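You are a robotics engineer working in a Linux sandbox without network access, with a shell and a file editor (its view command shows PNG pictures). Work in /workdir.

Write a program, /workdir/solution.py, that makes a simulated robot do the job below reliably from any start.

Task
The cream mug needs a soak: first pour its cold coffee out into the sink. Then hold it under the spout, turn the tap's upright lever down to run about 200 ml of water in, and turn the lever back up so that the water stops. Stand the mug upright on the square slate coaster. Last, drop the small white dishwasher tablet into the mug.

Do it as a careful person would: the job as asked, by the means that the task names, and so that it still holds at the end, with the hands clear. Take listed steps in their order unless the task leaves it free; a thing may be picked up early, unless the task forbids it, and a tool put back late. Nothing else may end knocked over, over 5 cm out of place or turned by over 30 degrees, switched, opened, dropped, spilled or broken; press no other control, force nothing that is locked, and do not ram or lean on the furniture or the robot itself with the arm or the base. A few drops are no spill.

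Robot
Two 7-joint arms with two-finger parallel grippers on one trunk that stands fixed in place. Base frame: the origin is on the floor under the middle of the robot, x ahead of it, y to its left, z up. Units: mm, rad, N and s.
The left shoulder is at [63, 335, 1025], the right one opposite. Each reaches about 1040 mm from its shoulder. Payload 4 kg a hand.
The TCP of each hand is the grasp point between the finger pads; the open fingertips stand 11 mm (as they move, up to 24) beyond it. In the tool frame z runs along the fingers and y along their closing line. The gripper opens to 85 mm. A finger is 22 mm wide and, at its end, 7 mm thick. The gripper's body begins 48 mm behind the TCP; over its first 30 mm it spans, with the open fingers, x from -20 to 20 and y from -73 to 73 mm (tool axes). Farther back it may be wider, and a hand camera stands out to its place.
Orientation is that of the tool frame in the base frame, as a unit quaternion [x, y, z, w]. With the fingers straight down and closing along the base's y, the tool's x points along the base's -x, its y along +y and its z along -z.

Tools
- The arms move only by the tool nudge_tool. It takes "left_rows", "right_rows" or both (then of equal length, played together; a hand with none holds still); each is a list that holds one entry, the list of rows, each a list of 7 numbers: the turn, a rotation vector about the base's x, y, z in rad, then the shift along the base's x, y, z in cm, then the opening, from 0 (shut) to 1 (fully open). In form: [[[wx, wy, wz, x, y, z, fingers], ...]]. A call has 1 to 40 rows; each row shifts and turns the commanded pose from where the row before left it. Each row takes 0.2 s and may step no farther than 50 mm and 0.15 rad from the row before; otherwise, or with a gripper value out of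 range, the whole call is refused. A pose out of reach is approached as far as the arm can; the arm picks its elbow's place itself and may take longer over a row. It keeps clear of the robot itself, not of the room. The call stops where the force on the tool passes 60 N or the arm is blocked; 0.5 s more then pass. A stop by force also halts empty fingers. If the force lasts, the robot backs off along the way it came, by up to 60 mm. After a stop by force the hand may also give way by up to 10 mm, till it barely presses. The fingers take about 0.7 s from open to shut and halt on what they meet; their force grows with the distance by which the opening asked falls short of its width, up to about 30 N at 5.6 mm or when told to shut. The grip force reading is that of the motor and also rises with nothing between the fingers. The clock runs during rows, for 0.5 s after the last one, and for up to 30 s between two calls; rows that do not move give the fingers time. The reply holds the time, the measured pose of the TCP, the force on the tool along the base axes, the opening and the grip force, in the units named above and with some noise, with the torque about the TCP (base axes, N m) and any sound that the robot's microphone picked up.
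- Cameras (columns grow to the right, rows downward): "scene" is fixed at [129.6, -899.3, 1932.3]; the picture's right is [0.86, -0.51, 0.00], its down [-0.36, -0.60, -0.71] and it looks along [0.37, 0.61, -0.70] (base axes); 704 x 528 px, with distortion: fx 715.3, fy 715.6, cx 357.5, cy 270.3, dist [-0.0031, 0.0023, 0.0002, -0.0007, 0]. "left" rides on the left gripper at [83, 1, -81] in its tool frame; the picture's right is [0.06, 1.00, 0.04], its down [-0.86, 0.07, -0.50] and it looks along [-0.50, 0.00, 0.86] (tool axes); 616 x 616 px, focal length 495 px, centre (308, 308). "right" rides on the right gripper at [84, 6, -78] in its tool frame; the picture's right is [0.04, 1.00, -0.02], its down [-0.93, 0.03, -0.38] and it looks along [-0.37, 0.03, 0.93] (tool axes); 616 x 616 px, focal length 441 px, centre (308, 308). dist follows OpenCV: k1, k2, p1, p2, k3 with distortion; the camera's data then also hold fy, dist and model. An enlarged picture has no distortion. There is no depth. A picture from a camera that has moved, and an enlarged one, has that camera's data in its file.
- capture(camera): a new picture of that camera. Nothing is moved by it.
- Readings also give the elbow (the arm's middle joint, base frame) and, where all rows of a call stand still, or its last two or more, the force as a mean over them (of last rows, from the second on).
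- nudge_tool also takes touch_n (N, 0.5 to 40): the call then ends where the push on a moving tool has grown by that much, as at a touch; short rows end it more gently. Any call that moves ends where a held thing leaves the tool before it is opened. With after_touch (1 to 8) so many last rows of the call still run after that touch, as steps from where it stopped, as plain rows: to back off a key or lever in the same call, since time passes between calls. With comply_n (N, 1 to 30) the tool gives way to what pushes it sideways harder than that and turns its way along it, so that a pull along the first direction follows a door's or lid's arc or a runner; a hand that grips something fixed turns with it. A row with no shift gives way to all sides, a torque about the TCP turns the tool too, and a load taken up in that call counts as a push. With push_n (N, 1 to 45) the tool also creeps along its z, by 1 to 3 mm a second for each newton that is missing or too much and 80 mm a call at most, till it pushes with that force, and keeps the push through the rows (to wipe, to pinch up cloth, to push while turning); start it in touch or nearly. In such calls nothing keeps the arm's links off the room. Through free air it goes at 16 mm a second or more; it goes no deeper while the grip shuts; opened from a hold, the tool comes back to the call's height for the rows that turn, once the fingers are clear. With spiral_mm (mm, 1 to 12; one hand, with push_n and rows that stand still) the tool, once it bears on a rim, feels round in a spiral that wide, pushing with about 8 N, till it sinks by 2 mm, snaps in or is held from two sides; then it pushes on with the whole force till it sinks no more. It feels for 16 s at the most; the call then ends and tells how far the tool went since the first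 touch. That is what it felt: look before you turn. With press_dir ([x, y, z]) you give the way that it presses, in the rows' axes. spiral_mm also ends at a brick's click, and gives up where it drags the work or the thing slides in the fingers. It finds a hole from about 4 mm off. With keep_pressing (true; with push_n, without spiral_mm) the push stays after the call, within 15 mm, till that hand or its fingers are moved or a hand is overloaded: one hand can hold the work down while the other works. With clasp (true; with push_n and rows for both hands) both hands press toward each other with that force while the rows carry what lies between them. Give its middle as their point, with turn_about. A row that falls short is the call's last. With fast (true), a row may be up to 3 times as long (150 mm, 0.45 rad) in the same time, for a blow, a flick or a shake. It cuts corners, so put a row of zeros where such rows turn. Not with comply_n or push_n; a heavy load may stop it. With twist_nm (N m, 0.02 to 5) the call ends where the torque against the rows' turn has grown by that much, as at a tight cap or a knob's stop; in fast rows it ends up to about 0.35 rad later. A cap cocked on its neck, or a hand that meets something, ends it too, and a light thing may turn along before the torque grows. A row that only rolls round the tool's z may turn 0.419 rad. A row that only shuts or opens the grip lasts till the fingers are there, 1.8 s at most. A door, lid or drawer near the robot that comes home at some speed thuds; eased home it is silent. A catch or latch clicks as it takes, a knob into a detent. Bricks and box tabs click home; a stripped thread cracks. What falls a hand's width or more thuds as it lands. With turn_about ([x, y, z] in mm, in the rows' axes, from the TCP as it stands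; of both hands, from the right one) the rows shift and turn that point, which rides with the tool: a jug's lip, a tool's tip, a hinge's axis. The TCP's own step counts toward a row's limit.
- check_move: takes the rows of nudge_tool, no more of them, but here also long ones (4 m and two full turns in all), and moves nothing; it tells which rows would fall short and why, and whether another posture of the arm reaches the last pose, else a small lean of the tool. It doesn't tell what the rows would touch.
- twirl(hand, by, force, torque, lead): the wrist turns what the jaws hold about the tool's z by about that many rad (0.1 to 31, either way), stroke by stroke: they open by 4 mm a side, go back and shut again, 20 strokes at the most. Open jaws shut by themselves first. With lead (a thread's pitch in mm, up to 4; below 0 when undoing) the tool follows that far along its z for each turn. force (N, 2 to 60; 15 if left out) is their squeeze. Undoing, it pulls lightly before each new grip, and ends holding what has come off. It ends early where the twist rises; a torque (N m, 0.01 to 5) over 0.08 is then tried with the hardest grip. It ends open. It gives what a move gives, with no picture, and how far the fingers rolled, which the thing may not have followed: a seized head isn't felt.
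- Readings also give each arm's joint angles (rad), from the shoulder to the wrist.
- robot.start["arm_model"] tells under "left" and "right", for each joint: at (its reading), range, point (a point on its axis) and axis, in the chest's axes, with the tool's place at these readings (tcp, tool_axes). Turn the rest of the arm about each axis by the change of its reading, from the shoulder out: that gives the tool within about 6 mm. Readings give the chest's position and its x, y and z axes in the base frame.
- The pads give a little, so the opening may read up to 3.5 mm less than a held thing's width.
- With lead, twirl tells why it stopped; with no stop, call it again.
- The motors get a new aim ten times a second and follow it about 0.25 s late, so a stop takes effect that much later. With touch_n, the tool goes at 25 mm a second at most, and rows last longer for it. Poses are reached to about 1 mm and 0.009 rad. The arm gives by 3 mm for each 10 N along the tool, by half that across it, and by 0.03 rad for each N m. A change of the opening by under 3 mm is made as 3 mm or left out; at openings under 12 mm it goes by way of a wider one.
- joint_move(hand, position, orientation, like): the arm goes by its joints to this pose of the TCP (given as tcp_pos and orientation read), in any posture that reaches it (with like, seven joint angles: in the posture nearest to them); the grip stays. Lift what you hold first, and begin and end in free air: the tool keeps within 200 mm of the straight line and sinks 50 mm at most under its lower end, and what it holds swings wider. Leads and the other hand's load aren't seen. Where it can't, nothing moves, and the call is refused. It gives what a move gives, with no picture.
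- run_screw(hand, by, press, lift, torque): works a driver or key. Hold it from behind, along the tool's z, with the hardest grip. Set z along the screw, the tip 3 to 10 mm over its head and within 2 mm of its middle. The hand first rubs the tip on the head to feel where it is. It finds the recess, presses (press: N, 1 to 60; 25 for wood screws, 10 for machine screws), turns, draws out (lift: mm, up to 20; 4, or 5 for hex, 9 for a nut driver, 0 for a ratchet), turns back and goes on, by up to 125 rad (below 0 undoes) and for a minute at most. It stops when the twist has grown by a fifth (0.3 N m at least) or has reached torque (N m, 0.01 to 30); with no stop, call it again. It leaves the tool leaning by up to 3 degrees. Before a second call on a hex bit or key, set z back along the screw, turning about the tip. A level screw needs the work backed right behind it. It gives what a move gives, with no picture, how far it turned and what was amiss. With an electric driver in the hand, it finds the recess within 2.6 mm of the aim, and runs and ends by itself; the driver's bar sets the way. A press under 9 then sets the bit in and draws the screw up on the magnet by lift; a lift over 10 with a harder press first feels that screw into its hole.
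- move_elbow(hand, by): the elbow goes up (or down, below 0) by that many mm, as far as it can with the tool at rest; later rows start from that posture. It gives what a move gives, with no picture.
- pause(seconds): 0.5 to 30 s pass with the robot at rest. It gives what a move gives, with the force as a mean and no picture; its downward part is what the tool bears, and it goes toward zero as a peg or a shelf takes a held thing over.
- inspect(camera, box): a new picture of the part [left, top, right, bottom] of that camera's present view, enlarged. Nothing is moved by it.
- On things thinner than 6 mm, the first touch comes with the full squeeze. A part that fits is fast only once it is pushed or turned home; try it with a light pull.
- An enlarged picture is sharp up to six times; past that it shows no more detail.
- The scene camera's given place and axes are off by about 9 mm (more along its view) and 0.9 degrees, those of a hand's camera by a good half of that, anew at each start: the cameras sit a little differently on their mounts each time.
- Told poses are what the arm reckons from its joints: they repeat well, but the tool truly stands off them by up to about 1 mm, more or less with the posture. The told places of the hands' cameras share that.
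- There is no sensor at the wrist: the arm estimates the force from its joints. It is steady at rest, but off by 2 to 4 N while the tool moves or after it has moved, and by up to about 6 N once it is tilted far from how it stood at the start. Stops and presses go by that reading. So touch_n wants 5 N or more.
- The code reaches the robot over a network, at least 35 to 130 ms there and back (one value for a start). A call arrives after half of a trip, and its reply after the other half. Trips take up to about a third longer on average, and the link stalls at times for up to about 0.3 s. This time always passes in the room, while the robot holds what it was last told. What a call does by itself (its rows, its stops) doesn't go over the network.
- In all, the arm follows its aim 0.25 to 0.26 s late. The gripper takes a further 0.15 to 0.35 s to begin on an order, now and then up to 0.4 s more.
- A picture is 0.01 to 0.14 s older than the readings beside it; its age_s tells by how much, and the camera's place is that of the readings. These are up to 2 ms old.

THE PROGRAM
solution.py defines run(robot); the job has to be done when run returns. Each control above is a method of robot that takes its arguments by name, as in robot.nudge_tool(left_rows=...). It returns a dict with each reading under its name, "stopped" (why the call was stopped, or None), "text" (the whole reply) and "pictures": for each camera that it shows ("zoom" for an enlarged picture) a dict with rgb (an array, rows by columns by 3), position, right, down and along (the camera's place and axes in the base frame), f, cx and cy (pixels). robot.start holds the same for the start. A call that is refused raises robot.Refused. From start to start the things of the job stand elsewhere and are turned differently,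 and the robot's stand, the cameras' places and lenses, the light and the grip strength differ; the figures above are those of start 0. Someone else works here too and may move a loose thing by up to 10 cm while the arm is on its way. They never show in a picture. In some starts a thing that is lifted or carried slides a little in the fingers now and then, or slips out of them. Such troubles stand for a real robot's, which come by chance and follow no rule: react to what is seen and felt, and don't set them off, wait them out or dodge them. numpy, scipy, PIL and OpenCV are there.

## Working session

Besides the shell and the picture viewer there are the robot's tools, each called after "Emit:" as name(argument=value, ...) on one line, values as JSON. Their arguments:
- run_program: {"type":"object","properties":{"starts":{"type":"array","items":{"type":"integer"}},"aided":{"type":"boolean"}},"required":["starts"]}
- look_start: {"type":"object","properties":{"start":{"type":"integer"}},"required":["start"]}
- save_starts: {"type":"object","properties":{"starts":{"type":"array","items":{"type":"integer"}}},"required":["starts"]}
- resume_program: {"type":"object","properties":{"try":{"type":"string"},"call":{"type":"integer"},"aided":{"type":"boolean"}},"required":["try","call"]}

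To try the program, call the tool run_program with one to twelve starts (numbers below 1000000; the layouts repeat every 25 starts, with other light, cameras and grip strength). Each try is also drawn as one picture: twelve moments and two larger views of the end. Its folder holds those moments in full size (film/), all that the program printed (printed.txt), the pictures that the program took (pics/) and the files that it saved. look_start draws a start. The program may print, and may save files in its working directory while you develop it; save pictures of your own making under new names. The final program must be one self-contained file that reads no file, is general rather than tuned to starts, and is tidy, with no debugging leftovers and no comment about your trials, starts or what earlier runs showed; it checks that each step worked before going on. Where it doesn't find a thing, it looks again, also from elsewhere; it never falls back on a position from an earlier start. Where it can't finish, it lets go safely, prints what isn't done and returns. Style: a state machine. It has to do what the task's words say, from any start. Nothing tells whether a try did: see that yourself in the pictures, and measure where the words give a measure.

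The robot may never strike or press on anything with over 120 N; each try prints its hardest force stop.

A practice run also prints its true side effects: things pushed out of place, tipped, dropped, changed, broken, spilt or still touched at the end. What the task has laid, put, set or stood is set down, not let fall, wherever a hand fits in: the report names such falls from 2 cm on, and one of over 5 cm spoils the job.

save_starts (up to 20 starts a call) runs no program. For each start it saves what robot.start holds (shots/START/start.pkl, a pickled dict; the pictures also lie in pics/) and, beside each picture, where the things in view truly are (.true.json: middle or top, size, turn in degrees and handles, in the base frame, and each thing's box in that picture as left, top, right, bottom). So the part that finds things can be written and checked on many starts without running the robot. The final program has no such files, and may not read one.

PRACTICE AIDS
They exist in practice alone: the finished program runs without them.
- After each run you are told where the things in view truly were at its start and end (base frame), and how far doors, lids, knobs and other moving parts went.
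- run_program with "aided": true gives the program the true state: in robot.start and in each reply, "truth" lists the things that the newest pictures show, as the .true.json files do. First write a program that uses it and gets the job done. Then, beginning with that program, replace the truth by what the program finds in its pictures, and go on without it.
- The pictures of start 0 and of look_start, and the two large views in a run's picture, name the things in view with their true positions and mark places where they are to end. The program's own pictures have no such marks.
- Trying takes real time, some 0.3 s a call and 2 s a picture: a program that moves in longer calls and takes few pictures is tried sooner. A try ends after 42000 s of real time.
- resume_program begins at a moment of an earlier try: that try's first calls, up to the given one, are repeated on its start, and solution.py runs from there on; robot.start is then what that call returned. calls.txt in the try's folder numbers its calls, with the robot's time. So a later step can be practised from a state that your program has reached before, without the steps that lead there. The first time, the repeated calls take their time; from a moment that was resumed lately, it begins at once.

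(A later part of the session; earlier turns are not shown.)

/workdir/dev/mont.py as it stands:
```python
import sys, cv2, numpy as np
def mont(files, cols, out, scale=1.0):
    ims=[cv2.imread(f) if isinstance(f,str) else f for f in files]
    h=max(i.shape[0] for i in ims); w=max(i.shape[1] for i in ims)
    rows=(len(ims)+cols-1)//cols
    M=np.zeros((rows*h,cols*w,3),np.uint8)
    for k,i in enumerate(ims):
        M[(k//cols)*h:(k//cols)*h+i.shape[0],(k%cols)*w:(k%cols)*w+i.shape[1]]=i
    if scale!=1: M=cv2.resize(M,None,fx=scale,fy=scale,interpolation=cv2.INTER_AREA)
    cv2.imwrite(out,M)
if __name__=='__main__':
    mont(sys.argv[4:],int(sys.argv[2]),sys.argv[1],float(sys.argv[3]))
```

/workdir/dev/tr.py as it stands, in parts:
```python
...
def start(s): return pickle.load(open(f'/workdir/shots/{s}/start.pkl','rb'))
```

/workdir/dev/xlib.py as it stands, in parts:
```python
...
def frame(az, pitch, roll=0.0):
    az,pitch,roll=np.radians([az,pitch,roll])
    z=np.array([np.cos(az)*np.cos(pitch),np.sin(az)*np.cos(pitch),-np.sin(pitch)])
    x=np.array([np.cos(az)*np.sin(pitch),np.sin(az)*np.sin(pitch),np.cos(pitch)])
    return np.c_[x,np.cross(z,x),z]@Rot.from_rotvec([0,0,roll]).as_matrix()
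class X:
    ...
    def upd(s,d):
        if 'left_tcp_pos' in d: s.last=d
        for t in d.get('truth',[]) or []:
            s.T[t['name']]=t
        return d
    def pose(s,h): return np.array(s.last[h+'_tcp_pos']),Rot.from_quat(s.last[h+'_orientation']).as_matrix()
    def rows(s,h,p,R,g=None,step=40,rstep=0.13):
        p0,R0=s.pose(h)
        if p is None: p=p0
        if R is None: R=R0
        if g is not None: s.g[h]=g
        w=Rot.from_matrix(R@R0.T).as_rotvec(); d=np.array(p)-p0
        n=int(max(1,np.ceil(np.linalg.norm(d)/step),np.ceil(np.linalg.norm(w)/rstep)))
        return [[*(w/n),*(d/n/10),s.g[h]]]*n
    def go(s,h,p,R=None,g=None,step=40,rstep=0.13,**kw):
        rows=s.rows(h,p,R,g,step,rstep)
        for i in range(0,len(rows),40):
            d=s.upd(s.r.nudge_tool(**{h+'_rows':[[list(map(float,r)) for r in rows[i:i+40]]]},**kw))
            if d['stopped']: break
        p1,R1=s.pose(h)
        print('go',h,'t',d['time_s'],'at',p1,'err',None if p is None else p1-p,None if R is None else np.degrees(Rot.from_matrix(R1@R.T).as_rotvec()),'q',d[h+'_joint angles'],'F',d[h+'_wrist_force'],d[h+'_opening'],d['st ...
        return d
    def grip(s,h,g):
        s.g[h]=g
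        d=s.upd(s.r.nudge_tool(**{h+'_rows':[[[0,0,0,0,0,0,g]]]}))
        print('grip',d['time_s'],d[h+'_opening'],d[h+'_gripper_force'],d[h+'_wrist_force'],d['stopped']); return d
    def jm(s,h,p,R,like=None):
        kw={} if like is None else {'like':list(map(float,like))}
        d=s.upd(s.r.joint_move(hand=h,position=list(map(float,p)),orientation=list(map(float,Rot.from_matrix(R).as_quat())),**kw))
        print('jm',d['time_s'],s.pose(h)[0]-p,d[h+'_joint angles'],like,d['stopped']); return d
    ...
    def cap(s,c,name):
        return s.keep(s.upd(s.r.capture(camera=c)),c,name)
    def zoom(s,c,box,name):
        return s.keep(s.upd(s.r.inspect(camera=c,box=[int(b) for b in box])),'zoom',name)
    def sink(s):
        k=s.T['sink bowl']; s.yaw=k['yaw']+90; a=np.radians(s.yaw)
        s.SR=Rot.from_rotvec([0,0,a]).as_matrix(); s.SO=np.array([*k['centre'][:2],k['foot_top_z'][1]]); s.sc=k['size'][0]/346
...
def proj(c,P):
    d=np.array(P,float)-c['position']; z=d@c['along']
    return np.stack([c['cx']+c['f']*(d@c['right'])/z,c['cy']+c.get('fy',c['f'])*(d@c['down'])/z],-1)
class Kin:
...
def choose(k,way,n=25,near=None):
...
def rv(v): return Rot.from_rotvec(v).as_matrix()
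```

Emit:
run_program(starts=[0], aided=true)

```text
start 0: the program ran to its end; ended at 66 s after 41 calls; force stops 0; side effects: mug is still touched; run sink tap lever is still touched; picture: runs/005_start0/film.png
truly, at the start (base frame, mm): mug middle [538.0, -272.0, 937.0], turned -64.0 degrees; sink bowl middle [758.0, 3.0, 735.0], turned -89.0 degrees; slate coaster middle [690.0, -335.0, 893.0], turned -96.0 degrees; dishwasher tablet middle [610.0, -476.0, 898.0], turned -59.0 degrees; dishwasher power button middle [473.0, -444.0, 753.0], slid to -0.0 (shut 0.0, open 2.0); dishwasher program dial middle [465.0, -503.0, 759.0], turned to 0.0 degrees (shut 0.0, open 240.0)
truly, at the end (base frame, mm): mug middle [808.0, -5.0, 934.0], turned -43.0 degrees; sink bowl middle [758.0, 3.0, 735.0], turned -89.0 degrees; slate coaster middle [690.0, -335.0, 893.0], turned -96.0 degrees; dishwasher tablet middle [610.0, -476.0, 898.0], turned -59.0 degrees; tap lever middle [988.0, -53.0, 961.0], turned to 0.0 degrees (shut 0.0, open 40.0); tap spout middle [910.0, 5.0, 1157.0], turned to 0.0 degrees (shut 0.0, open 60.0); plug middle [976.0, 123.0, 906.0], turned -134.0 degrees
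truly, parts that move: dishwasher power button slides from 0 (shut) to 2 (open) mm: -0 at the start, -0 to -0 on the way, -0 at the end; dishwasher program dial turns from 0 (shut) to 240 (open) degrees: 0 at the start, 0 to 0 on the way, 0 at the end; kettle lid turns from 0 (shut) to 82 (open) degrees: -0 at the start, -0 to -0 on the way, -0 at the end; kettle switch turns from 0 (shut) to 14 (open) degrees: -0 at the start, -0 to -0 on the way, -0 at the end; tap spout turns from 0 (shut) to 60 (open) degrees: 0 at the start, 0 to 0 on the way, 0 at the end; tap lever turns from 0 (shut) to 40 (open) degrees: 0 at the start, 0 to 0 on the way, 0 at the end
727.8  21.8 964.8] err [ 0.14 -0.67 -0.2 ] [-0.3  -0.37 -0.21] q [0.66, 0.881, 0.183, 1.913, -0.269, -1.08, 1.196] F [2.8, -0.5, -5.9] 77.6 None
{'name': 'mug', 'centre': [751.0, 32.0, 954.0], 'size': [114.0, 77.0, 93.0], 'yaw': -39.0, 'tilt': 70, 'foot_top_z': [894.0, 1014.0], 'handles': [[787.0, -7.0, 948.0]]}
go left t 37.1 at [728.   22.7 965.8] err [0.34 0.23 0.8 ] [0.18 0.03 0.  ] q [0.754, 0.972, 0.3, 1.904, -0.332, -1.222, 1.431] F [3.5, 0.3, -4.0] 77.6 None
{'name': 'mug', 'centre': [752.0, 35.0, 963.0], 'size': [114.0, 77.0, 93.0], 'yaw': -35.0, 'tilt': 90, 'foot_top_z': [914.0, 1011.0], 'handles': [[790.0, -1.0, 953.0]]}
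go left t 39.8 at [726.5  19.6 973.9] err [-1.16 -2.87  8.9 ] [-0.65  4.81  0.46] q [0.862, 1.063, 0.482, 1.901, -0.342, -1.312, 1.712] F [12.7, -7.4, 1.5] 77.6 None
{'name': 'mug', 'centre': [750.0, 32.0, 986.0], 'size': [114.0, 77.0, 93.0], 'yaw': -30.0, 'tilt': 118, 'foot_top_z': [920.0, 1052.0], 'handles': [[791.0, 1.0, 972.0]]}
go left t 44.4 at [732.6  25.5 970.4] err [4.94 3.03 5.4 ] [ 2.96 -0.23  2.87] q [0.063, 0.77, -0.433, 1.813, 0.068, -0.562, 0.325] F [2.7, -0.3, -6.2] 77.2 None
[3.2, -0.65, -5.74]
{'name': 'mug', 'centre': [741.0, 18.0, 945.0], 'size': [114.0, 77.0, 93.0], 'yaw': -40.0, 'tilt': 3, 'foot_top_z': [894.0, 995.0], 'handles': [[782.0, -16.0, 951.0]]}
go left t 47.1 at [799.3   4.5 959.6] err [-0.7  0.5 -0.4] [-0.18  0.21  0.02] q [0.0, 0.935, -0.531, 1.546, 0.237, -0.415, 0.267] F [2.3, 0.8, -6.6] 77.2 None
choose (np.float64(0.5895068920453639), array([ 0.16,  0.42,  0.09,  1.64,  0.94, -0.23, -0.9 ]))
jm 58.1 [ 0.19  0.01 -0.04] [0.157, 0.421, 0.091, 1.642, 0.937, -0.237, -0.894] [ 0.16  0.42  0.09  1.64  0.94 -0.23 -0.9 ] None
go right t 59.9 at [ 906.3  -80.2 1051. ] err [-0.01 -0.31  0.22] [-0.06  0.11 -0.31] q [0.454, 0.852, 0.309, 1.223, 0.562, -0.166, -0.77] F [-1.0, -2.8, -3.3] 34.1 None
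go right t 64.1 at [ 980.5  -59.6 1022.9] err [-0.24  0.35  0.16] [0.06 0.06 0.34] q [0.288, 1.072, -0.01, 0.812, 0.688, 0.047, -0.688] F [-2.8, -2.1, -2.8] 34.1 None
grip 65.6 12.0 29.9 [-1.3, -1.1, -3.1] None
{'name': 'tap lever', 'centre': [988.0, -53.0, 961.0], 'handles': [[988.0, -58.0, 1025.0]], 'moves': 'turns', 'axis': [0.01, -1.0, 0.0], 'pivot': [987.0, -39.0, 942.0], 'now': 0.0, 'shut_open': [0.0, 40.0]} {'name': 'tap spout', 'centre': [910.0, 5.0, 1157.0], 'handles': [[800.0, 4.0, 1121.0]], 'moves': 'turns', 'axis': [0.0, 0.0, 1.0], 'pivot': [987.0, 6.0, 981.0], 'now': 0.0, 'shut_open': [0.0, 60.0]}
```

```bash
cd /workdir; grep -v '^left\|^right\|^chest' runs/005_start0/printed.txt | cut -c1-200 | head -22; cat > dev/pk.py <<'E'
import sys,pickle,cv2
from mont import mont
def load(f): return pickle.load(open(f,'rb'))
if __name__=='__main__':
    ims=[]
    for n in sys.argv[4:]:
        i=load(f'{sys.argv[1]}/{n}.pkl')['pic']['rgb'][...,::-1].copy(); cv2.putText(i,n,(5,22),0,0.8,(255,255,0),2); ims.append(i)
    mont(ims,int(sys.argv[2]),'/workdir/dev/m.png',float(sys.argv[3]))
E
python3 dev/pk.py runs/005_start0 4 0.65 hi pre gr zg p70 zp p120 pe s0 s1 l0 l2
```

```text
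go right t 2.5 at [ 450.2 -559.4 1200.9] err [0.2 0.6 0.9] None q [0.045, 0.517, 1.258, 0.929, -0.539, 1.981, -2.204] F [0.1, -0.2, 1.1] 85.2 None
choose (np.float64(0.43266656080671395), array([ 0.17,  0.24, -0.75,  1.92, -0.01, -0.17,  0.18]))
jm 10.6 [-0.58 -0.08  0.24] [0.183, 0.232, -0.735, 1.922, -0.026, -0.173, 0.19] [ 0.17  0.24 -0.75  1.92 -0.01 -0.17  0.18] None
go left t 12.4 at [ 495.2 -210.3 1005.3] err [ 0.32  0.12 -0.06] [ 0.05 -0.06 -0.39] q [0.489, 0.656, -0.501, 1.965, -0.066, -0.637, 0.358] F [2.5, 0.4, -1.9] 85.2 None
go left t 13.3 at [ 505.9 -226.2  979. ] err [ 0.24 -0.39  0.48] [-0.02 -0.17  0.08] q [0.527, 0.737, -0.475, 1.92, -0.072, -0.677, 0.374] F [2.7, 0.2, -2.7] 85.2 None
go left t 16.3 at [ 538.5 -271.1  961.4] err [0.5 0.9 3.4] [-0.14  0.44  0.25] q [0.579, 0.84, -0.445, 1.73, -0.084, -0.593, 0.393] F [3.5, 1.1, 0.9] 85.2 None
{'name': 'mug', 'centre': [545.0, -282.0, 937.0], 'size': [114.0, 77.0, 93.0], 'yaw': -64.0, 'tilt': 0, 'foot_top_z': [890.0, 983.0], 'handles': [[568.0, -330.0, 945.0]]}
grip 18.2 77.6 29.6 [3.5, 1.3, 0.2] None
{'name': 'mug', 'centre': [544.0, -284.0, 937.0], 'size': [114.0, 77.0, 93.0], 'yaw': -65.0, 'tilt': 0, 'foot_top_z': [890.0, 983.0], 'handles': [[566.0, -332.0, 945.0]]}
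[3.21, 1.79, 0.67]
go left t 20.7 at [ 537.3 -271.8  994.5] err [-0.7  0.2 -3.5] [-0.05  0.32  0.04] q [0.583, 0.771, -0.44, 1.716, -0.11, -0.517, 0.393] F [2.4, 0.6, -7.4] 77.6 None
[2.59, 0.59, -7.4]
go left t 26.7 at [727.9  21.3 994.5] err [ 0.24 -1.17 -0.5 ] [ 0.21 -0.08 -0.22] q [-0.016, 0.752, -0.506, 1.806, 0.202, -0.52, 0.229] F [2.7, -1.1, -6.4] 77.6 None
go left t 28.4 at [727.8  22.1 965.5] err [ 0.14 -0.37  0.5 ] [ 0.13 -0.08  0.31] q [0.007, 0.805, -0.478, 1.826, 0.194, -0.593, 0.248] F [3.0, -1.6, -4.4] 77.6 None
time_s: 29.5
{'name': 'mug', 'centre': [737.0, 12.0, 941.0], 'size': [114.0, 77.0, 93.0], 'yaw': -45.0, 'tilt': 0, 'foot_top_z': [894.0, 988.0], 'handles': [[774.0, -25.0, 949.0]]}
go left t 33.2 at [727.2  23.3 964.9] err [-0.46  0.83 -0.1 ] [0.09 0.39 0.05] q [0.52, 0.794, 0.04, 1.906, -0.182, -0.901, 0.953] F [2.9, 0.2, -5.4] 77.6 None
{'name': 'mug', 'centre': [747.0, 29.0, 947.0], 'size': [114.0, 77.0, 93.0], 'yaw': -42.0, 'tilt': 50, 'foot_top_z': [880.0, 1014.0], 'handles': [[783.0, -10.0, 944.0]]}
go left t 35.0 at [727.8  21.8 964.8] err [ 0.14 -0.67 -0.2 ] [-0.3  -0.37 -0.21] q [0.66, 0.881, 0.183, 1.913, -0.269, -1.08, 1.196] F [2.8, -0.5, -5.9] 77.6 None
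{'name': 'mug', 'centre': [751.0, 32.0, 954.0], 'size': [114.0, 77.0, 93.0], 'yaw': -39.0, 'tilt': 70, 'foot_top_z': [894.0, 1014.0], 'handles': [[787.0, -7.0, 948.0]]}
go left t 37.1 at [728.   22.7 965.8] err [0.34 0.23 0.8 ] [0.18 0.03 0.  ] q [0.754, 0.972, 0.3, 1.904, -0.332, -1.222, 1.431] F [3.5, 0.3, -4.0] 77.6 None
{'name': 'mug', 'centre': [752.0, 35.0, 963.0], 'size': [114.0, 77.0, 93.0], 'yaw': -35.0, 'tilt': 90, 'foot_top_z': [914.0, 1011.0], 'handles': [[790.0, -1.0, 953.0]]}
```

View /workdir/dev/m.png

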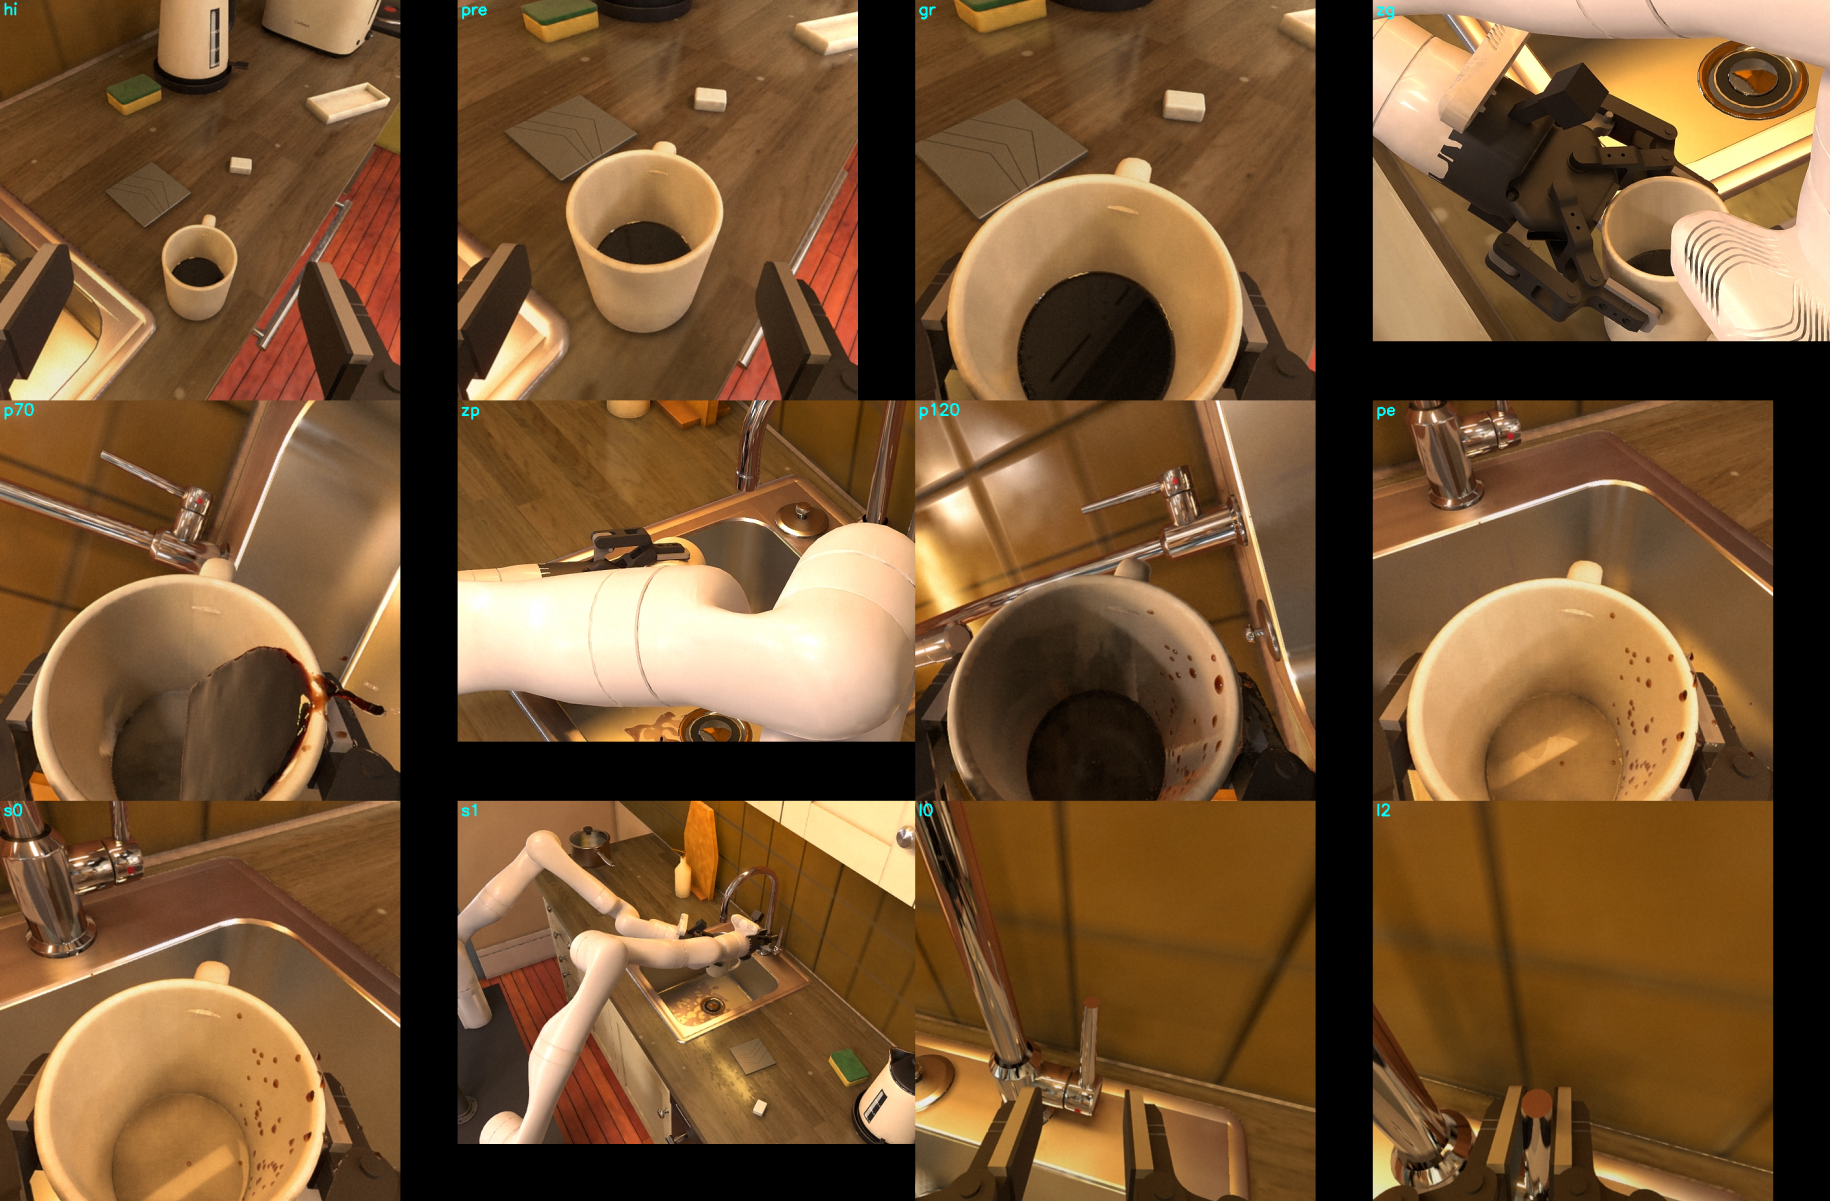

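```bash
cd /workdir; cat > dev/e3.py <<'E'
def run(robot):
    x=X(robot)
    def w(n=1):
        for i in range(n):
            d=x.upd(robot.pause(seconds=0.5)); print('  t',d['time_s'],d['left_mean force'],d['left_torque'],d['right_mean force'],d['right_opening'],d['left_tcp_pos'],[ (k,v) for k,v in d.items() if 'sound' in k or 'hear' in k])
        return d['left_mean force'][2]
    w0=w(3)
    piv=np.array([987,-58,942.]); p0,R0=x.pose('right')
    def lever(a,**k):
        r=rv(np.radians(a)*np.array([0,-1,0.])); 
        p1,_=x.pose('right'); d=x.upd(robot.nudge_tool(right_rows=[x.rows('right',piv+r@(p0-piv),R0,step=8)])); x.cap('right',f'l{a}'); print('lever',a,d['time_s'],x.T['tap lever']['now'],d['right_wrist_force'],x.pose('right')[0]-piv-r@(p0-piv))
    for a in (4,8,12,16,20,25,30,36):
        lever(a); v=w(2); x.cap('left',f'm{a}')
        if a==12: x.zoom('scene',[300,130,540,310],'z')
        if w0-v>1.4: break
    if a>20: lever(18)
    lever(0); print(w0-w(3)); x.cap('left','full'); print(x.last['text'])
    lever(-2); w(2); lever(-4); w(2)
E
cat dev/xlib.py dev/e3.py > solution.py
```

```text
(no output)
```

Emit:
resume_program(try="runs/005_start0", call=41, aided=true)

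```text
start 0: the program ran to its end; ended at 97 s after 43 calls; force stops 0; side effects: mug is still touched; run sink tap lever is still touched; picture: runs/006_start0/film.png
truly, at the start (base frame, mm): mug middle [538.0, -272.0, 937.0], turned -64.0 degrees; sink bowl middle [758.0, 3.0, 735.0], turned -89.0 degrees; slate coaster middle [690.0, -335.0, 893.0], turned -96.0 degrees; dishwasher tablet middle [610.0, -476.0, 898.0], turned -59.0 degrees; dishwasher power button middle [473.0, -444.0, 753.0], slid to -0.0 (shut 0.0, open 2.0); dishwasher program dial middle [465.0, -503.0, 759.0], turned to 0.0 degrees (shut 0.0, open 240.0)
truly, at the end (base frame, mm): mug middle [808.0, -5.0, 934.0], turned -43.0 degrees; sink bowl middle [758.0, 3.0, 735.0], turned -89.0 degrees; slate coaster middle [690.0, -335.0, 893.0], turned -96.0 degrees; dishwasher tablet middle [610.0, -476.0, 898.0], turned -59.0 degrees; tap lever middle [985.0, -53.0, 960.0], turned to 8.7 degrees (shut 0.0, open 40.0); tap spout middle [910.0, 5.0, 1157.0], turned to 0.0 degrees (shut 0.0, open 60.0); plug middle [976.0, 123.0, 906.0], turned -134.0 degrees
truly, parts that move: dishwasher power button slides from 0 (shut) to 2 (open) mm: -0 at the start, -0 to -0 on the way, -0 at the end; dishwasher program dial turns from 0 (shut) to 240 (open) degrees: 0 at the start, 0 to 0 on the way, 0 at the end; kettle lid turns from 0 (shut) to 82 (open) degrees: -0 at the start, -0 to -0 on the way, -0 at the end; kettle switch turns from 0 (shut) to 14 (open) degrees: -0 at the start, -0 to -0 on the way, -0 at the end; tap spout turns from 0 (shut) to 60 (open) degrees: 0 at the start, 0 to 0 on the way, 0 at the end; tap lever turns from 0 (shut) to 40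 (open) degrees: 0 at the start, 0 to 12.1 on the way, 8.7 at the end
-2.5] [ 2.27 -0.7   2.39]
  t 77.5 [2.54, -0.09, -6.56] [-0.27, -0.07, 0.03] [31.56, 5.92, -2.59] 11.2 [800.2, 4.3, 959.1] []
  t 78.6 [2.53, -0.09, -6.69] [-0.27, -0.06, 0.03] [31.19, 5.84, -2.64] 11.2 [800.2, 4.3, 959.0] []
lever 16 79.8 10.9 [30.9, 4.5, -0.2] [ 1.69 -1.6   3.52]
  t 81.0 [2.55, -0.07, -7.05] [-0.27, -0.07, 0.02] [30.58, 4.39, -0.35] 11.2 [800.2, 4.2, 959.0] []
  t 82.0 [2.55, -0.07, -7.22] [-0.27, -0.06, 0.02] [30.28, 4.31, -0.34] 11.2 [800.2, 4.3, 958.9] []
lever 20 83.1 12.0 [31.3, 1.4, 3.0] [ 1.08 -2.9   4.41]
  t 84.3 [3.04, -0.37, -7.48] [-0.25, 0.0, -0.01] [31.03, 1.5, 2.94] 11.2 [800.1, 4.2, 958.9] []
  t 85.3 [3.04, -0.36, -7.7] [-0.24, -0.01, 0.0] [30.7, 1.46, 2.86] 11.2 [800.1, 4.2, 958.9] []
lever 0 86.8 11.8 [-31.6, -11.4, 4.5] [-22.6  -1.9  -2.6]
  t 88.0 [3.26, 0.62, -7.01] [-0.15, 0.16, -0.02] [-30.85, -12.0, 5.1] 11.2 [798.5, 3.9, 960.0] []
  t 89.1 [3.26, 0.63, -7.2] [-0.15, 0.15, -0.02] [-30.56, -12.0, 5.13] 11.2 [798.5, 3.8, 959.9] []
  t 90.1 [3.24, 0.63, -7.41] [-0.15, 0.15, -0.04] [-30.26, -11.99, 5.18] 11.2 [798.6, 3.9, 959.9] []
1.1500000000000004
time_s: 90.1
left_tcp_pos: [798.6, 3.9, 959.9]
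left_orientation: [0.782, -0.246, 0.546, 0.174]
left_wrist_force: [3.3, 0.7, -7.5]
left_mean force: [3.24, 0.63, -7.41]
left_torque: [-0.15, 0.15, -0.04]
left_opening: 77.2
left_gripper_force: 28.9
left_joint angles: [0.0, 0.935, -0.531, 1.546, 0.237, -0.415, 0.267]
left_elbow: [397.0, 335.9, 1277.2]
right_tcp_pos: [957.8, -60.6, 1019.8]
right_orientation: [0.824, 0.106, 0.551, -0.083]
right_wrist_force: [-30.1, -12.1, 5.2]
right_mean force: [-30.26, -11.99, 5.18]
right_torque: [0.19, -0.07, 0.41]
right_opening: 11.2
right_gripper_force: 30.2
right_joint angles: [0.29, 1.016, -0.017, 0.911, 0.679, 0.044, -0.693]
right_elbow: [404.0, -232.9, 1246.0]
chest position: [-1.0, -0.4, 1024.9]
chest axes: [[1.0, 0.0, 0.001], [0.0, 1.0, 0.0003], [-0.001, -0.0003, 1.0]]
hardest press of base, trunk or arm so far: 49 N
stops so far: 1
lever -2 91.6 9.0 [-33.4, -9.4, 0.9] [-1.41  3.7  -4.89]
  t 92.8 [4.12, 0.44, -7.91] [-0.15, 0.1, -0.1] [-33.48, -8.44, 0.49] 10.8 [798.6, 3.8, 959.7] []
  t 93.8 [4.12, 0.44, -8.05] [-0.15, 0.09, -0.1] [-33.01, -8.37, 0.6] 10.8 [798.6, 3.8, 959.7] []
lever -4 94.6 8.8 [-35.4, -5.9, -2.0] [-1.73  4.2  -5.09]
  t 95.8 [3.92, 0.5, -8.31] [-0.15, 0.11, -0.12] [-34.29, -5.94, -2.17] 10.8 [798.7, 3.9, 959.6] []
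  t 96.9 [3.92, 0.5, -8.35] [-0.15, 0.1, -0.09] [-33.87, -5.92, -2.08] 10.8 [798.7, 3.9, 959.6] []
```

```bash
cd /workdir; grep -v '^left\|^right\|^chest' $(ls -d runs/* | tail -1)/printed.txt | cut -c1-200
```

```text
  t 66.8 [2.83, 0.1, -6.29] [-0.26, -0.03, -0.03] [-1.66, -0.65, -2.79] 12.0 [799.3, 4.3, 959.9] []
  t 67.8 [2.84, 0.08, -6.28] [-0.25, -0.02, -0.04] [-1.83, -0.43, -2.79] 12.0 [799.3, 4.3, 959.9] []
  t 68.9 [2.85, 0.08, -6.26] [-0.25, -0.02, -0.03] [-1.73, -0.17, -2.79] 12.0 [799.3, 4.3, 959.9] []
lever 4 69.7 0.0 [15.1, 2.8, -3.2] [ 5.59 -0.1   0.68]
  t 70.9 [2.74, 0.1, -6.25] [-0.23, -0.04, -0.01] [13.58, 2.7, -3.21] 12.0 [799.7, 4.3, 959.5] []
  t 72.0 [2.75, 0.09, -6.25] [-0.26, -0.05, -0.01] [12.66, 2.5, -3.22] 12.0 [799.7, 4.3, 959.5] []
lever 8 73.0 3.3 [28.4, 5.6, -3.2] [ 5.42 -0.4   1.54]
  t 74.2 [2.52, -0.16, -6.16] [-0.25, -0.06, 0.06] [28.23, 5.61, -3.27] 11.6 [800.2, 4.3, 959.2] []
  t 75.3 [2.5, -0.15, -6.22] [-0.24, -0.06, 0.08] [27.85, 5.5, -3.27] 11.6 [800.2, 4.3, 959.2] []
lever 12 76.4 8.4 [31.6, 5.8, -2.5] [ 2.27 -0.7   2.39]
  t 77.5 [2.54, -0.09, -6.56] [-0.27, -0.07, 0.03] [31.56, 5.92, -2.59] 11.2 [800.2, 4.3, 959.1] []
  t 78.6 [2.53, -0.09, -6.69] [-0.27, -0.06, 0.03] [31.19, 5.84, -2.64] 11.2 [800.2, 4.3, 959.0] []
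lever 16 79.8 10.9 [30.9, 4.5, -0.2] [ 1.69 -1.6   3.52]
  t 81.0 [2.55, -0.07, -7.05] [-0.27, -0.07, 0.02] [30.58, 4.39, -0.35] 11.2 [800.2, 4.2, 959.0] []
  t 82.0 [2.55, -0.07, -7.22] [-0.27, -0.06, 0.02] [30.28, 4.31, -0.34] 11.2 [800.2, 4.3, 958.9] []
lever 20 83.1 12.0 [31.3, 1.4, 3.0] [ 1.08 -2.9   4.41]
  t 84.3 [3.04, -0.37, -7.48] [-0.25, 0.0, -0.01] [31.03, 1.5, 2.94] 11.2 [800.1, 4.2, 958.9] []
  t 85.3 [3.04, -0.36, -7.7] [-0.24, -0.01, 0.0] [30.7, 1.46, 2.86] 11.2 [800.1, 4.2, 958.9] []
lever 0 86.8 11.8 [-31.6, -11.4, 4.5] [-22.6  -1.9  -2.6]
  t 88.0 [3.26, 0.62, -7.01] [-0.15, 0.16, -0.02] [-30.85, -12.0, 5.1] 11.2 [798.5, 3.9, 960.0] []
  t 89.1 [3.26, 0.63, -7.2] [-0.15, 0.15, -0.02] [-30.56, -12.0, 5.13] 11.2 [798.5, 3.8, 959.9] []
  t 90.1 [3.24, 0.63, -7.41] [-0.15, 0.15, -0.04] [-30.26, -11.99, 5.18] 11.2 [798.6, 3.9, 959.9] []
1.1500000000000004
time_s: 90.1
hardest press of base, trunk or arm so far: 49 N
stops so far: 1
lever -2 91.6 9.0 [-33.4, -9.4, 0.9] [-1.41  3.7  -4.89]
  t 92.8 [4.12, 0.44, -7.91] [-0.15, 0.1, -0.1] [-33.48, -8.44, 0.49] 10.8 [798.6, 3.8, 959.7] []
  t 93.8 [4.12, 0.44, -8.05] [-0.15, 0.09, -0.1] [-33.01, -8.37, 0.6] 10.8 [798.6, 3.8, 959.7] []
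lever -4 94.6 8.8 [-35.4, -5.9, -2.0] [-1.73  4.2  -5.09]
  t 95.8 [3.92, 0.5, -8.31] [-0.15, 0.11, -0.12] [-34.29, -5.94, -2.17] 10.8 [798.7, 3.9, 959.6] []
  t 96.9 [3.92, 0.5, -8.35] [-0.15, 0.1, -0.09] [-33.87, -5.92, -2.08] 10.8 [798.7, 3.9, 959.6] []
```

```bash
cd /workdir; grep -i stop runs/006_start0/calls.txt; python3 dev/pk.py runs/006_start0 4 0.6 l4 l8 l16 l20 l0 l-4 z full
```

```text
(no output)
```

View /workdir/dev/m.png

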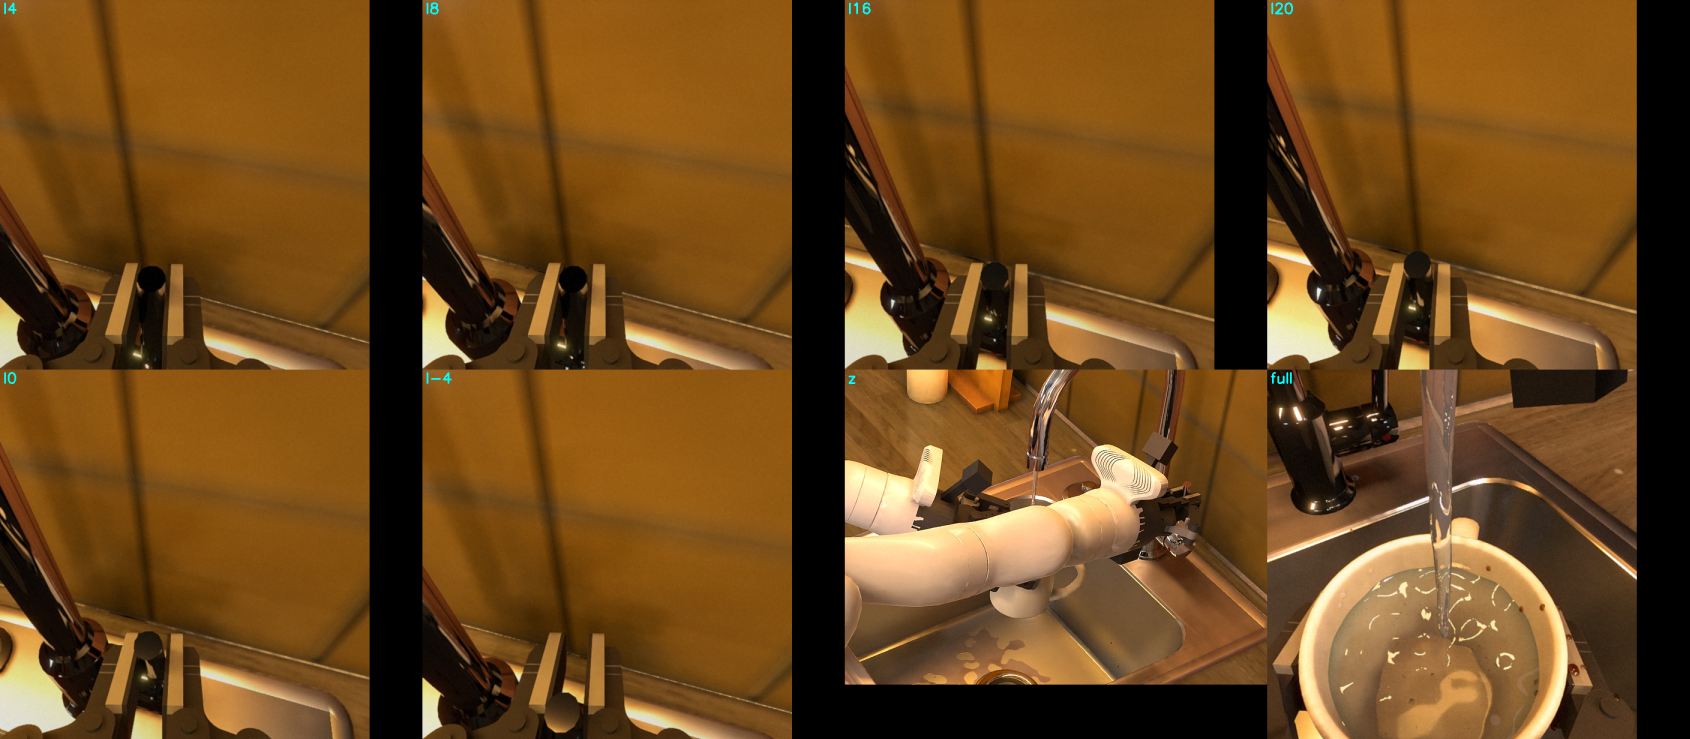

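```bash
cd /workdir; cat > dev/e4.py <<'E'
def run(robot):
    x=X(robot); x.sink(); kl=Kin(robot.start,'left'); kr=Kin(robot.start,'right')
    sc=robot.start['pictures']['scene']
    C=np.array([520,-330,1230.]); los=C-sc['position']; los/=np.linalg.norm(los)
    z=sc['right']-los*(los@sc['right']); z/=np.linalg.norm(z)
    up=np.cross(z,los); up*=np.sign(up[2])
    R1=np.c_[up,np.cross(z,up),z]; R2=np.c_[-los,np.cross(z,-los),z]; p=C+80*z
    x.jm('right',p,R1,choose(kr,[(p,R1),(p,R2)],near=kr.q0))
    u=proj(sc,C); box=[u[0]-140,u[1]-105,u[0]+140,u[1]+105]
    x.zoom('scene',box,'side'); x.cap('right','f85')
    x.go('right',p,R2); x.zoom('scene',box,'top')
    x.grip('right',0.14); x.zoom('scene',box,'top12'); x.cap('right','f12')
    x.go('right',p,R1); x.go('right',p,R1@rv([0,0,1.0])@R1.T@R1 if False else R1@(R1.T@R2).T); x.zoom('scene',box,'bot12')
    x.go('right',[450,-700,1300],frame(-60,20))
    m=x.T['mug']; g=np.array([*m['centre'][:2],m['foot_top_z'][1]-25]); R=frame(-55,20)
    pre=g-R[:,2]*80+[0,0,20]; hi=pre+[-30,60,170]
    x.jm('left',hi,R,[ 0.17 , 0.24 ,-0.75 , 1.92, -0.01 ,-0.17 , 0.18])
    f=frame(-55,0)[:,2]
    for pit,h in [(0,15),(10,15),(10,30),(20,12),(20,20),(30,12),(30,20),(45,12),(45,20),(60,12),(60,20)]:
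        m=x.T['mug']; g=np.array([*m['centre'][:2],983-h]); R=frame(-55,pit)
        x.go('left',g-f*40,R); x.go('left',g+f*6,R,step=5,touch_n=8); x.cap('left',f'g{pit}_{h}')
        m=x.T['mug']; p=x.pose('left')[0]
        print('RES',pit,h,'axis beyond tcp',round((np.array(m['centre'])-p)@f,1),'h',983-p[2],m['tilt'],x.last['left_wrist_force'],x.last['stopped'])
        x.go('left',g-f*30,R)
E
cat dev/xlib.py dev/e4.py > solution.py
```

```text
(no output)
```

Emit:
run_program(starts=[0], aided=true)

```text
start 0: the program ran to its end; ended at 84 s after 57 calls; force stops 0; side effects: the hand isn't clear of mug; picture: runs/007_start0/film.png
truly, at the start (base frame, mm): mug middle [538.0, -272.0, 937.0], turned -64.0 degrees; sink bowl middle [758.0, 3.0, 735.0], turned -89.0 degrees; slate coaster middle [690.0, -335.0, 893.0], turned -96.0 degrees; dishwasher tablet middle [610.0, -476.0, 898.0], turned -59.0 degrees; dishwasher power button middle [473.0, -444.0, 753.0], slid to -0.0 (shut 0.0, open 2.0); dishwasher program dial middle [465.0, -503.0, 759.0], turned to 0.0 degrees (shut 0.0, open 240.0)
truly, at the end (base frame, mm): mug middle [572.0, -371.0, 937.0], turned -81.0 degrees; sink bowl middle [758.0, 3.0, 735.0], turned -89.0 degrees; slate coaster middle [690.0, -335.0, 893.0], turned -96.0 degrees; dishwasher tablet middle [610.0, -476.0, 898.0], turned -59.0 degrees; dishwasher power button middle [473.0, -444.0, 753.0], slid to -0.0 (shut 0.0, open 2.0); sponge middle [885.0, -499.0, 906.0]; dishwasher tablet tray middle [542.0, -782.0, 900.0], turned -116.0 degrees; kettle switch middle [767.0, -710.0, 927.0], turned to -0.0 degrees (shut 0.0, open 14.0); kettle base middle [865.0, -661.0, 901.0], turned -94.0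 degrees
truly, parts that move: dishwasher power button slides from 0 (shut) to 2 (open) mm: -0 at the start, -0 to -0 on the way, -0 at the end; dishwasher program dial turns from 0 (shut) to 240 (open) degrees: 0 at the start, 0 to 0 on the way, 0 at the end; kettle lid turns from 0 (shut) to 82 (open) degrees: -0 at the start, -0 to -0 on the way, -0 at the end; kettle switch turns from 0 (shut) to 14 (open) degrees: -0 at the start, -0 to -0 on the way, -0 at the end
.600000000000023 0 [1.7, 1.1, 1.6] None
go left t 64.5 at [ 558.1 -317.7  960.1] err [ 0.31 -0.27 -2.9 ] [-0.22 -0.07  0.05] q [0.749, 0.836, -0.253, 1.436, -0.337, -0.176, 0.511] F [2.2, -0.8, -1.7] 85.2 None
go left t 65.6 at [ 557.6 -323.9  972.9] err [-0.46 -0.67  1.9 ] [ 0.08  0.23 -0.35] q [0.955, 0.833, 0.115, 1.117, -0.302, 0.428, 0.279] F [2.7, 1.0, -1.9] 85.2 None
go left t 68.2 at [ 585.2 -360.6  969.3] err [ 0.76  0.31 -1.7 ] [0.12 0.13 0.08] q [0.963, 0.96, 0.157, 0.86, -0.291, 0.555, 0.218] F [2.1, -0.4, -1.1] 85.2 None
RES 45 12 axis beyond tcp -4.3 h 13.700000000000045 0 [2.1, -0.4, -1.1] None
go left t 69.1 at [ 563.2 -330.6  970.1] err [-0.59  0.83 -0.9 ] [-0.05 -0.3   0.02] q [0.962, 0.853, 0.124, 1.087, -0.293, 0.428, 0.26] F [2.3, 0.4, -1.9] 85.2 None
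go left t 69.9 at [ 558.1 -326.6  964.9] err [ 1.04 -0.37  1.9 ] [0.07 0.04 0.1 ] q [0.962, 0.845, 0.119, 1.117, -0.293, 0.41, 0.26] F [3.1, 0.6, -1.8] 85.2 None
go left t 72.4 at [ 582.9 -363.5  963.4] err [-0.54  0.41  0.4 ] [0.28 0.1  0.07] q [0.969, 0.969, 0.155, 0.862, -0.283, 0.546, 0.209] F [1.8, 1.5, 0.4] 85.2 None
RES 45 20 axis beyond tcp -1.6 h 19.600000000000023 0 [1.8, 1.5, 0.4] None
go left t 74.1 at [ 563.6 -334.7  961.9] err [ 0.81 -0.27 -1.1 ] [-0.44 -0.08 -0.48] q [0.948, 0.871, 0.101, 1.082, -0.291, 0.412, 0.271] F [2.1, 0.2, -1.0] 85.2 None
go left t 76.0 at [ 554.5 -331.3  971.8] err [-0.56 -0.07  0.8 ] [ 0.18 -0.01  0.04] q [0.963, 1.012, 0.164, 0.585, -0.187, 1.031, 0.099] F [1.8, 1.3, -0.6] 85.2 None
go left t 78.6 at [ 574.9 -359.4  970.1] err [-6.54  9.51 -0.9 ] [-0.47 -0.18  0.19] q [0.923, 1.262, 0.195, 0.03, -0.218, 1.319, 0.038] F [-0.1, 0.9, -1.6] 85.2 None
RES 60 12 axis beyond tcp 6.3 h 12.899999999999977 0 [-0.1, 0.9, -1.6] None
go left t 79.8 at [ 560.5 -339.2  971.9] err [-0.29  0.23  0.9 ] [-0.16 -0.37  0.12] q [0.965, 1.049, 0.194, 0.508, -0.213, 1.066, 0.098] F [1.1, 0.1, -1.2] 85.2 None
go left t 80.6 at [ 552.2 -334.7  962.3] err [ 0.14 -0.47 -0.7 ] [0.17 0.03 0.19] q [0.976, 1.021, 0.19, 0.595, -0.213, 1.016, 0.103] F [2.1, 0.3, -1.1] 85.2 None
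go left t 83.2 at [ 572.4 -362.4  962.3] err [-6.04  9.51 -0.7 ] [-0.3   0.2  -0.24] q [0.927, 1.272, 0.26, 0.028, -0.284, 1.318, 0.04] F [1.5, -0.6, -1.3] 85.2 None
RES 60 20 axis beyond tcp 8.2 h 20.700000000000045 0 [1.5, -0.6, -1.3] None
go left t 84.4 at [ 556.9 -342.5  963.7] err [-0.89 -0.07  0.7 ] [ 0.04 -0.1  -0.12] q [0.984, 1.058, 0.253, 0.517, -0.279, 1.059, 0.119] F [1.4, -0.1, -0.9] 85.2 None
```

```bash
cd /workdir; D=$(ls -d runs/* | tail -1); grep RES $D/printed.txt; cd dev; cat > grid.py <<'E'
from xlib import *; from pk import load; from mont import mont; import sys
ims=[]
for n,ax in [('side',0),('top',1),('top12',1),('bot12',1)]:
    d=load(f'../{sys.argv[1]}/{n}.pkl'); c=d['pic']; p=np.array(d['state']['right_tcp_pos']); R=Rot.from_quat(d['state']['right_orientation']).as_matrix()
    Z,Y=np.meshgrid(np.arange(-250,60,1/3),np.arange(140,-110,-1/3))
    u=proj(c,p+Z[...,None]*R[:,2]+Y[...,None]*R[:,ax]).astype(np.float32)
    im=cv2.remap(c['rgb'][...,::-1],u[...,0],u[...,1],cv2.INTER_CUBIC); im=(255*(im/255)**0.55).astype(np.uint8)
    for z in range(-240,60,20):
        cv2.putText(im,str(z),((z+250)*3-14,12),0,0.4,(255,255,0),1)
        for y in range(-100,140,20): cv2.circle(im,((z+250)*3,(140-y)*3),2 if y and z else 3,(255,255,0) if y and z else (0,0,255),-1)
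    for y in range(-100,140,20): cv2.putText(im,str(y),(0,(140-y)*3+4),0,0.4,(255,255,0),1)
    ims.append(im)
mont(ims,2,'m.png',0.9)
E
python3 grid.py $D
```

```text
RES 0 15 axis beyond tcp 7.6 h 15.299999999999955 0 [2.8, -0.1, -3.0] None
RES 10 15 axis beyond tcp 8.7 h 14.399999999999977 0 [2.5, 0.5, -1.8] None
RES 10 30 axis beyond tcp 9.8 h 30.700000000000045 0 [2.5, 0.9, -2.4] None
RES 20 12 axis beyond tcp 8.4 h 11.200000000000045 0 [0.9, 0.1, -1.3] None
RES 20 20 axis beyond tcp 11.4 h 18.700000000000045 0 [1.2, 2.0, 0.6] None
RES 30 12 axis beyond tcp -3.6 h 12.5 0 [2.8, 0.7, -2.4] None
RES 30 20 axis beyond tcp 10.3 h 17.600000000000023 0 [1.7, 1.1, 1.6] None
RES 45 12 axis beyond tcp -4.3 h 13.700000000000045 0 [2.1, -0.4, -1.1] None
RES 45 20 axis beyond tcp -1.6 h 19.600000000000023 0 [1.8, 1.5, 0.4] None
RES 60 12 axis beyond tcp 6.3 h 12.899999999999977 0 [-0.1, 0.9, -1.6] None
RES 60 20 axis beyond tcp 8.2 h 20.700000000000045 0 [1.5, -0.6, -1.3] None
```

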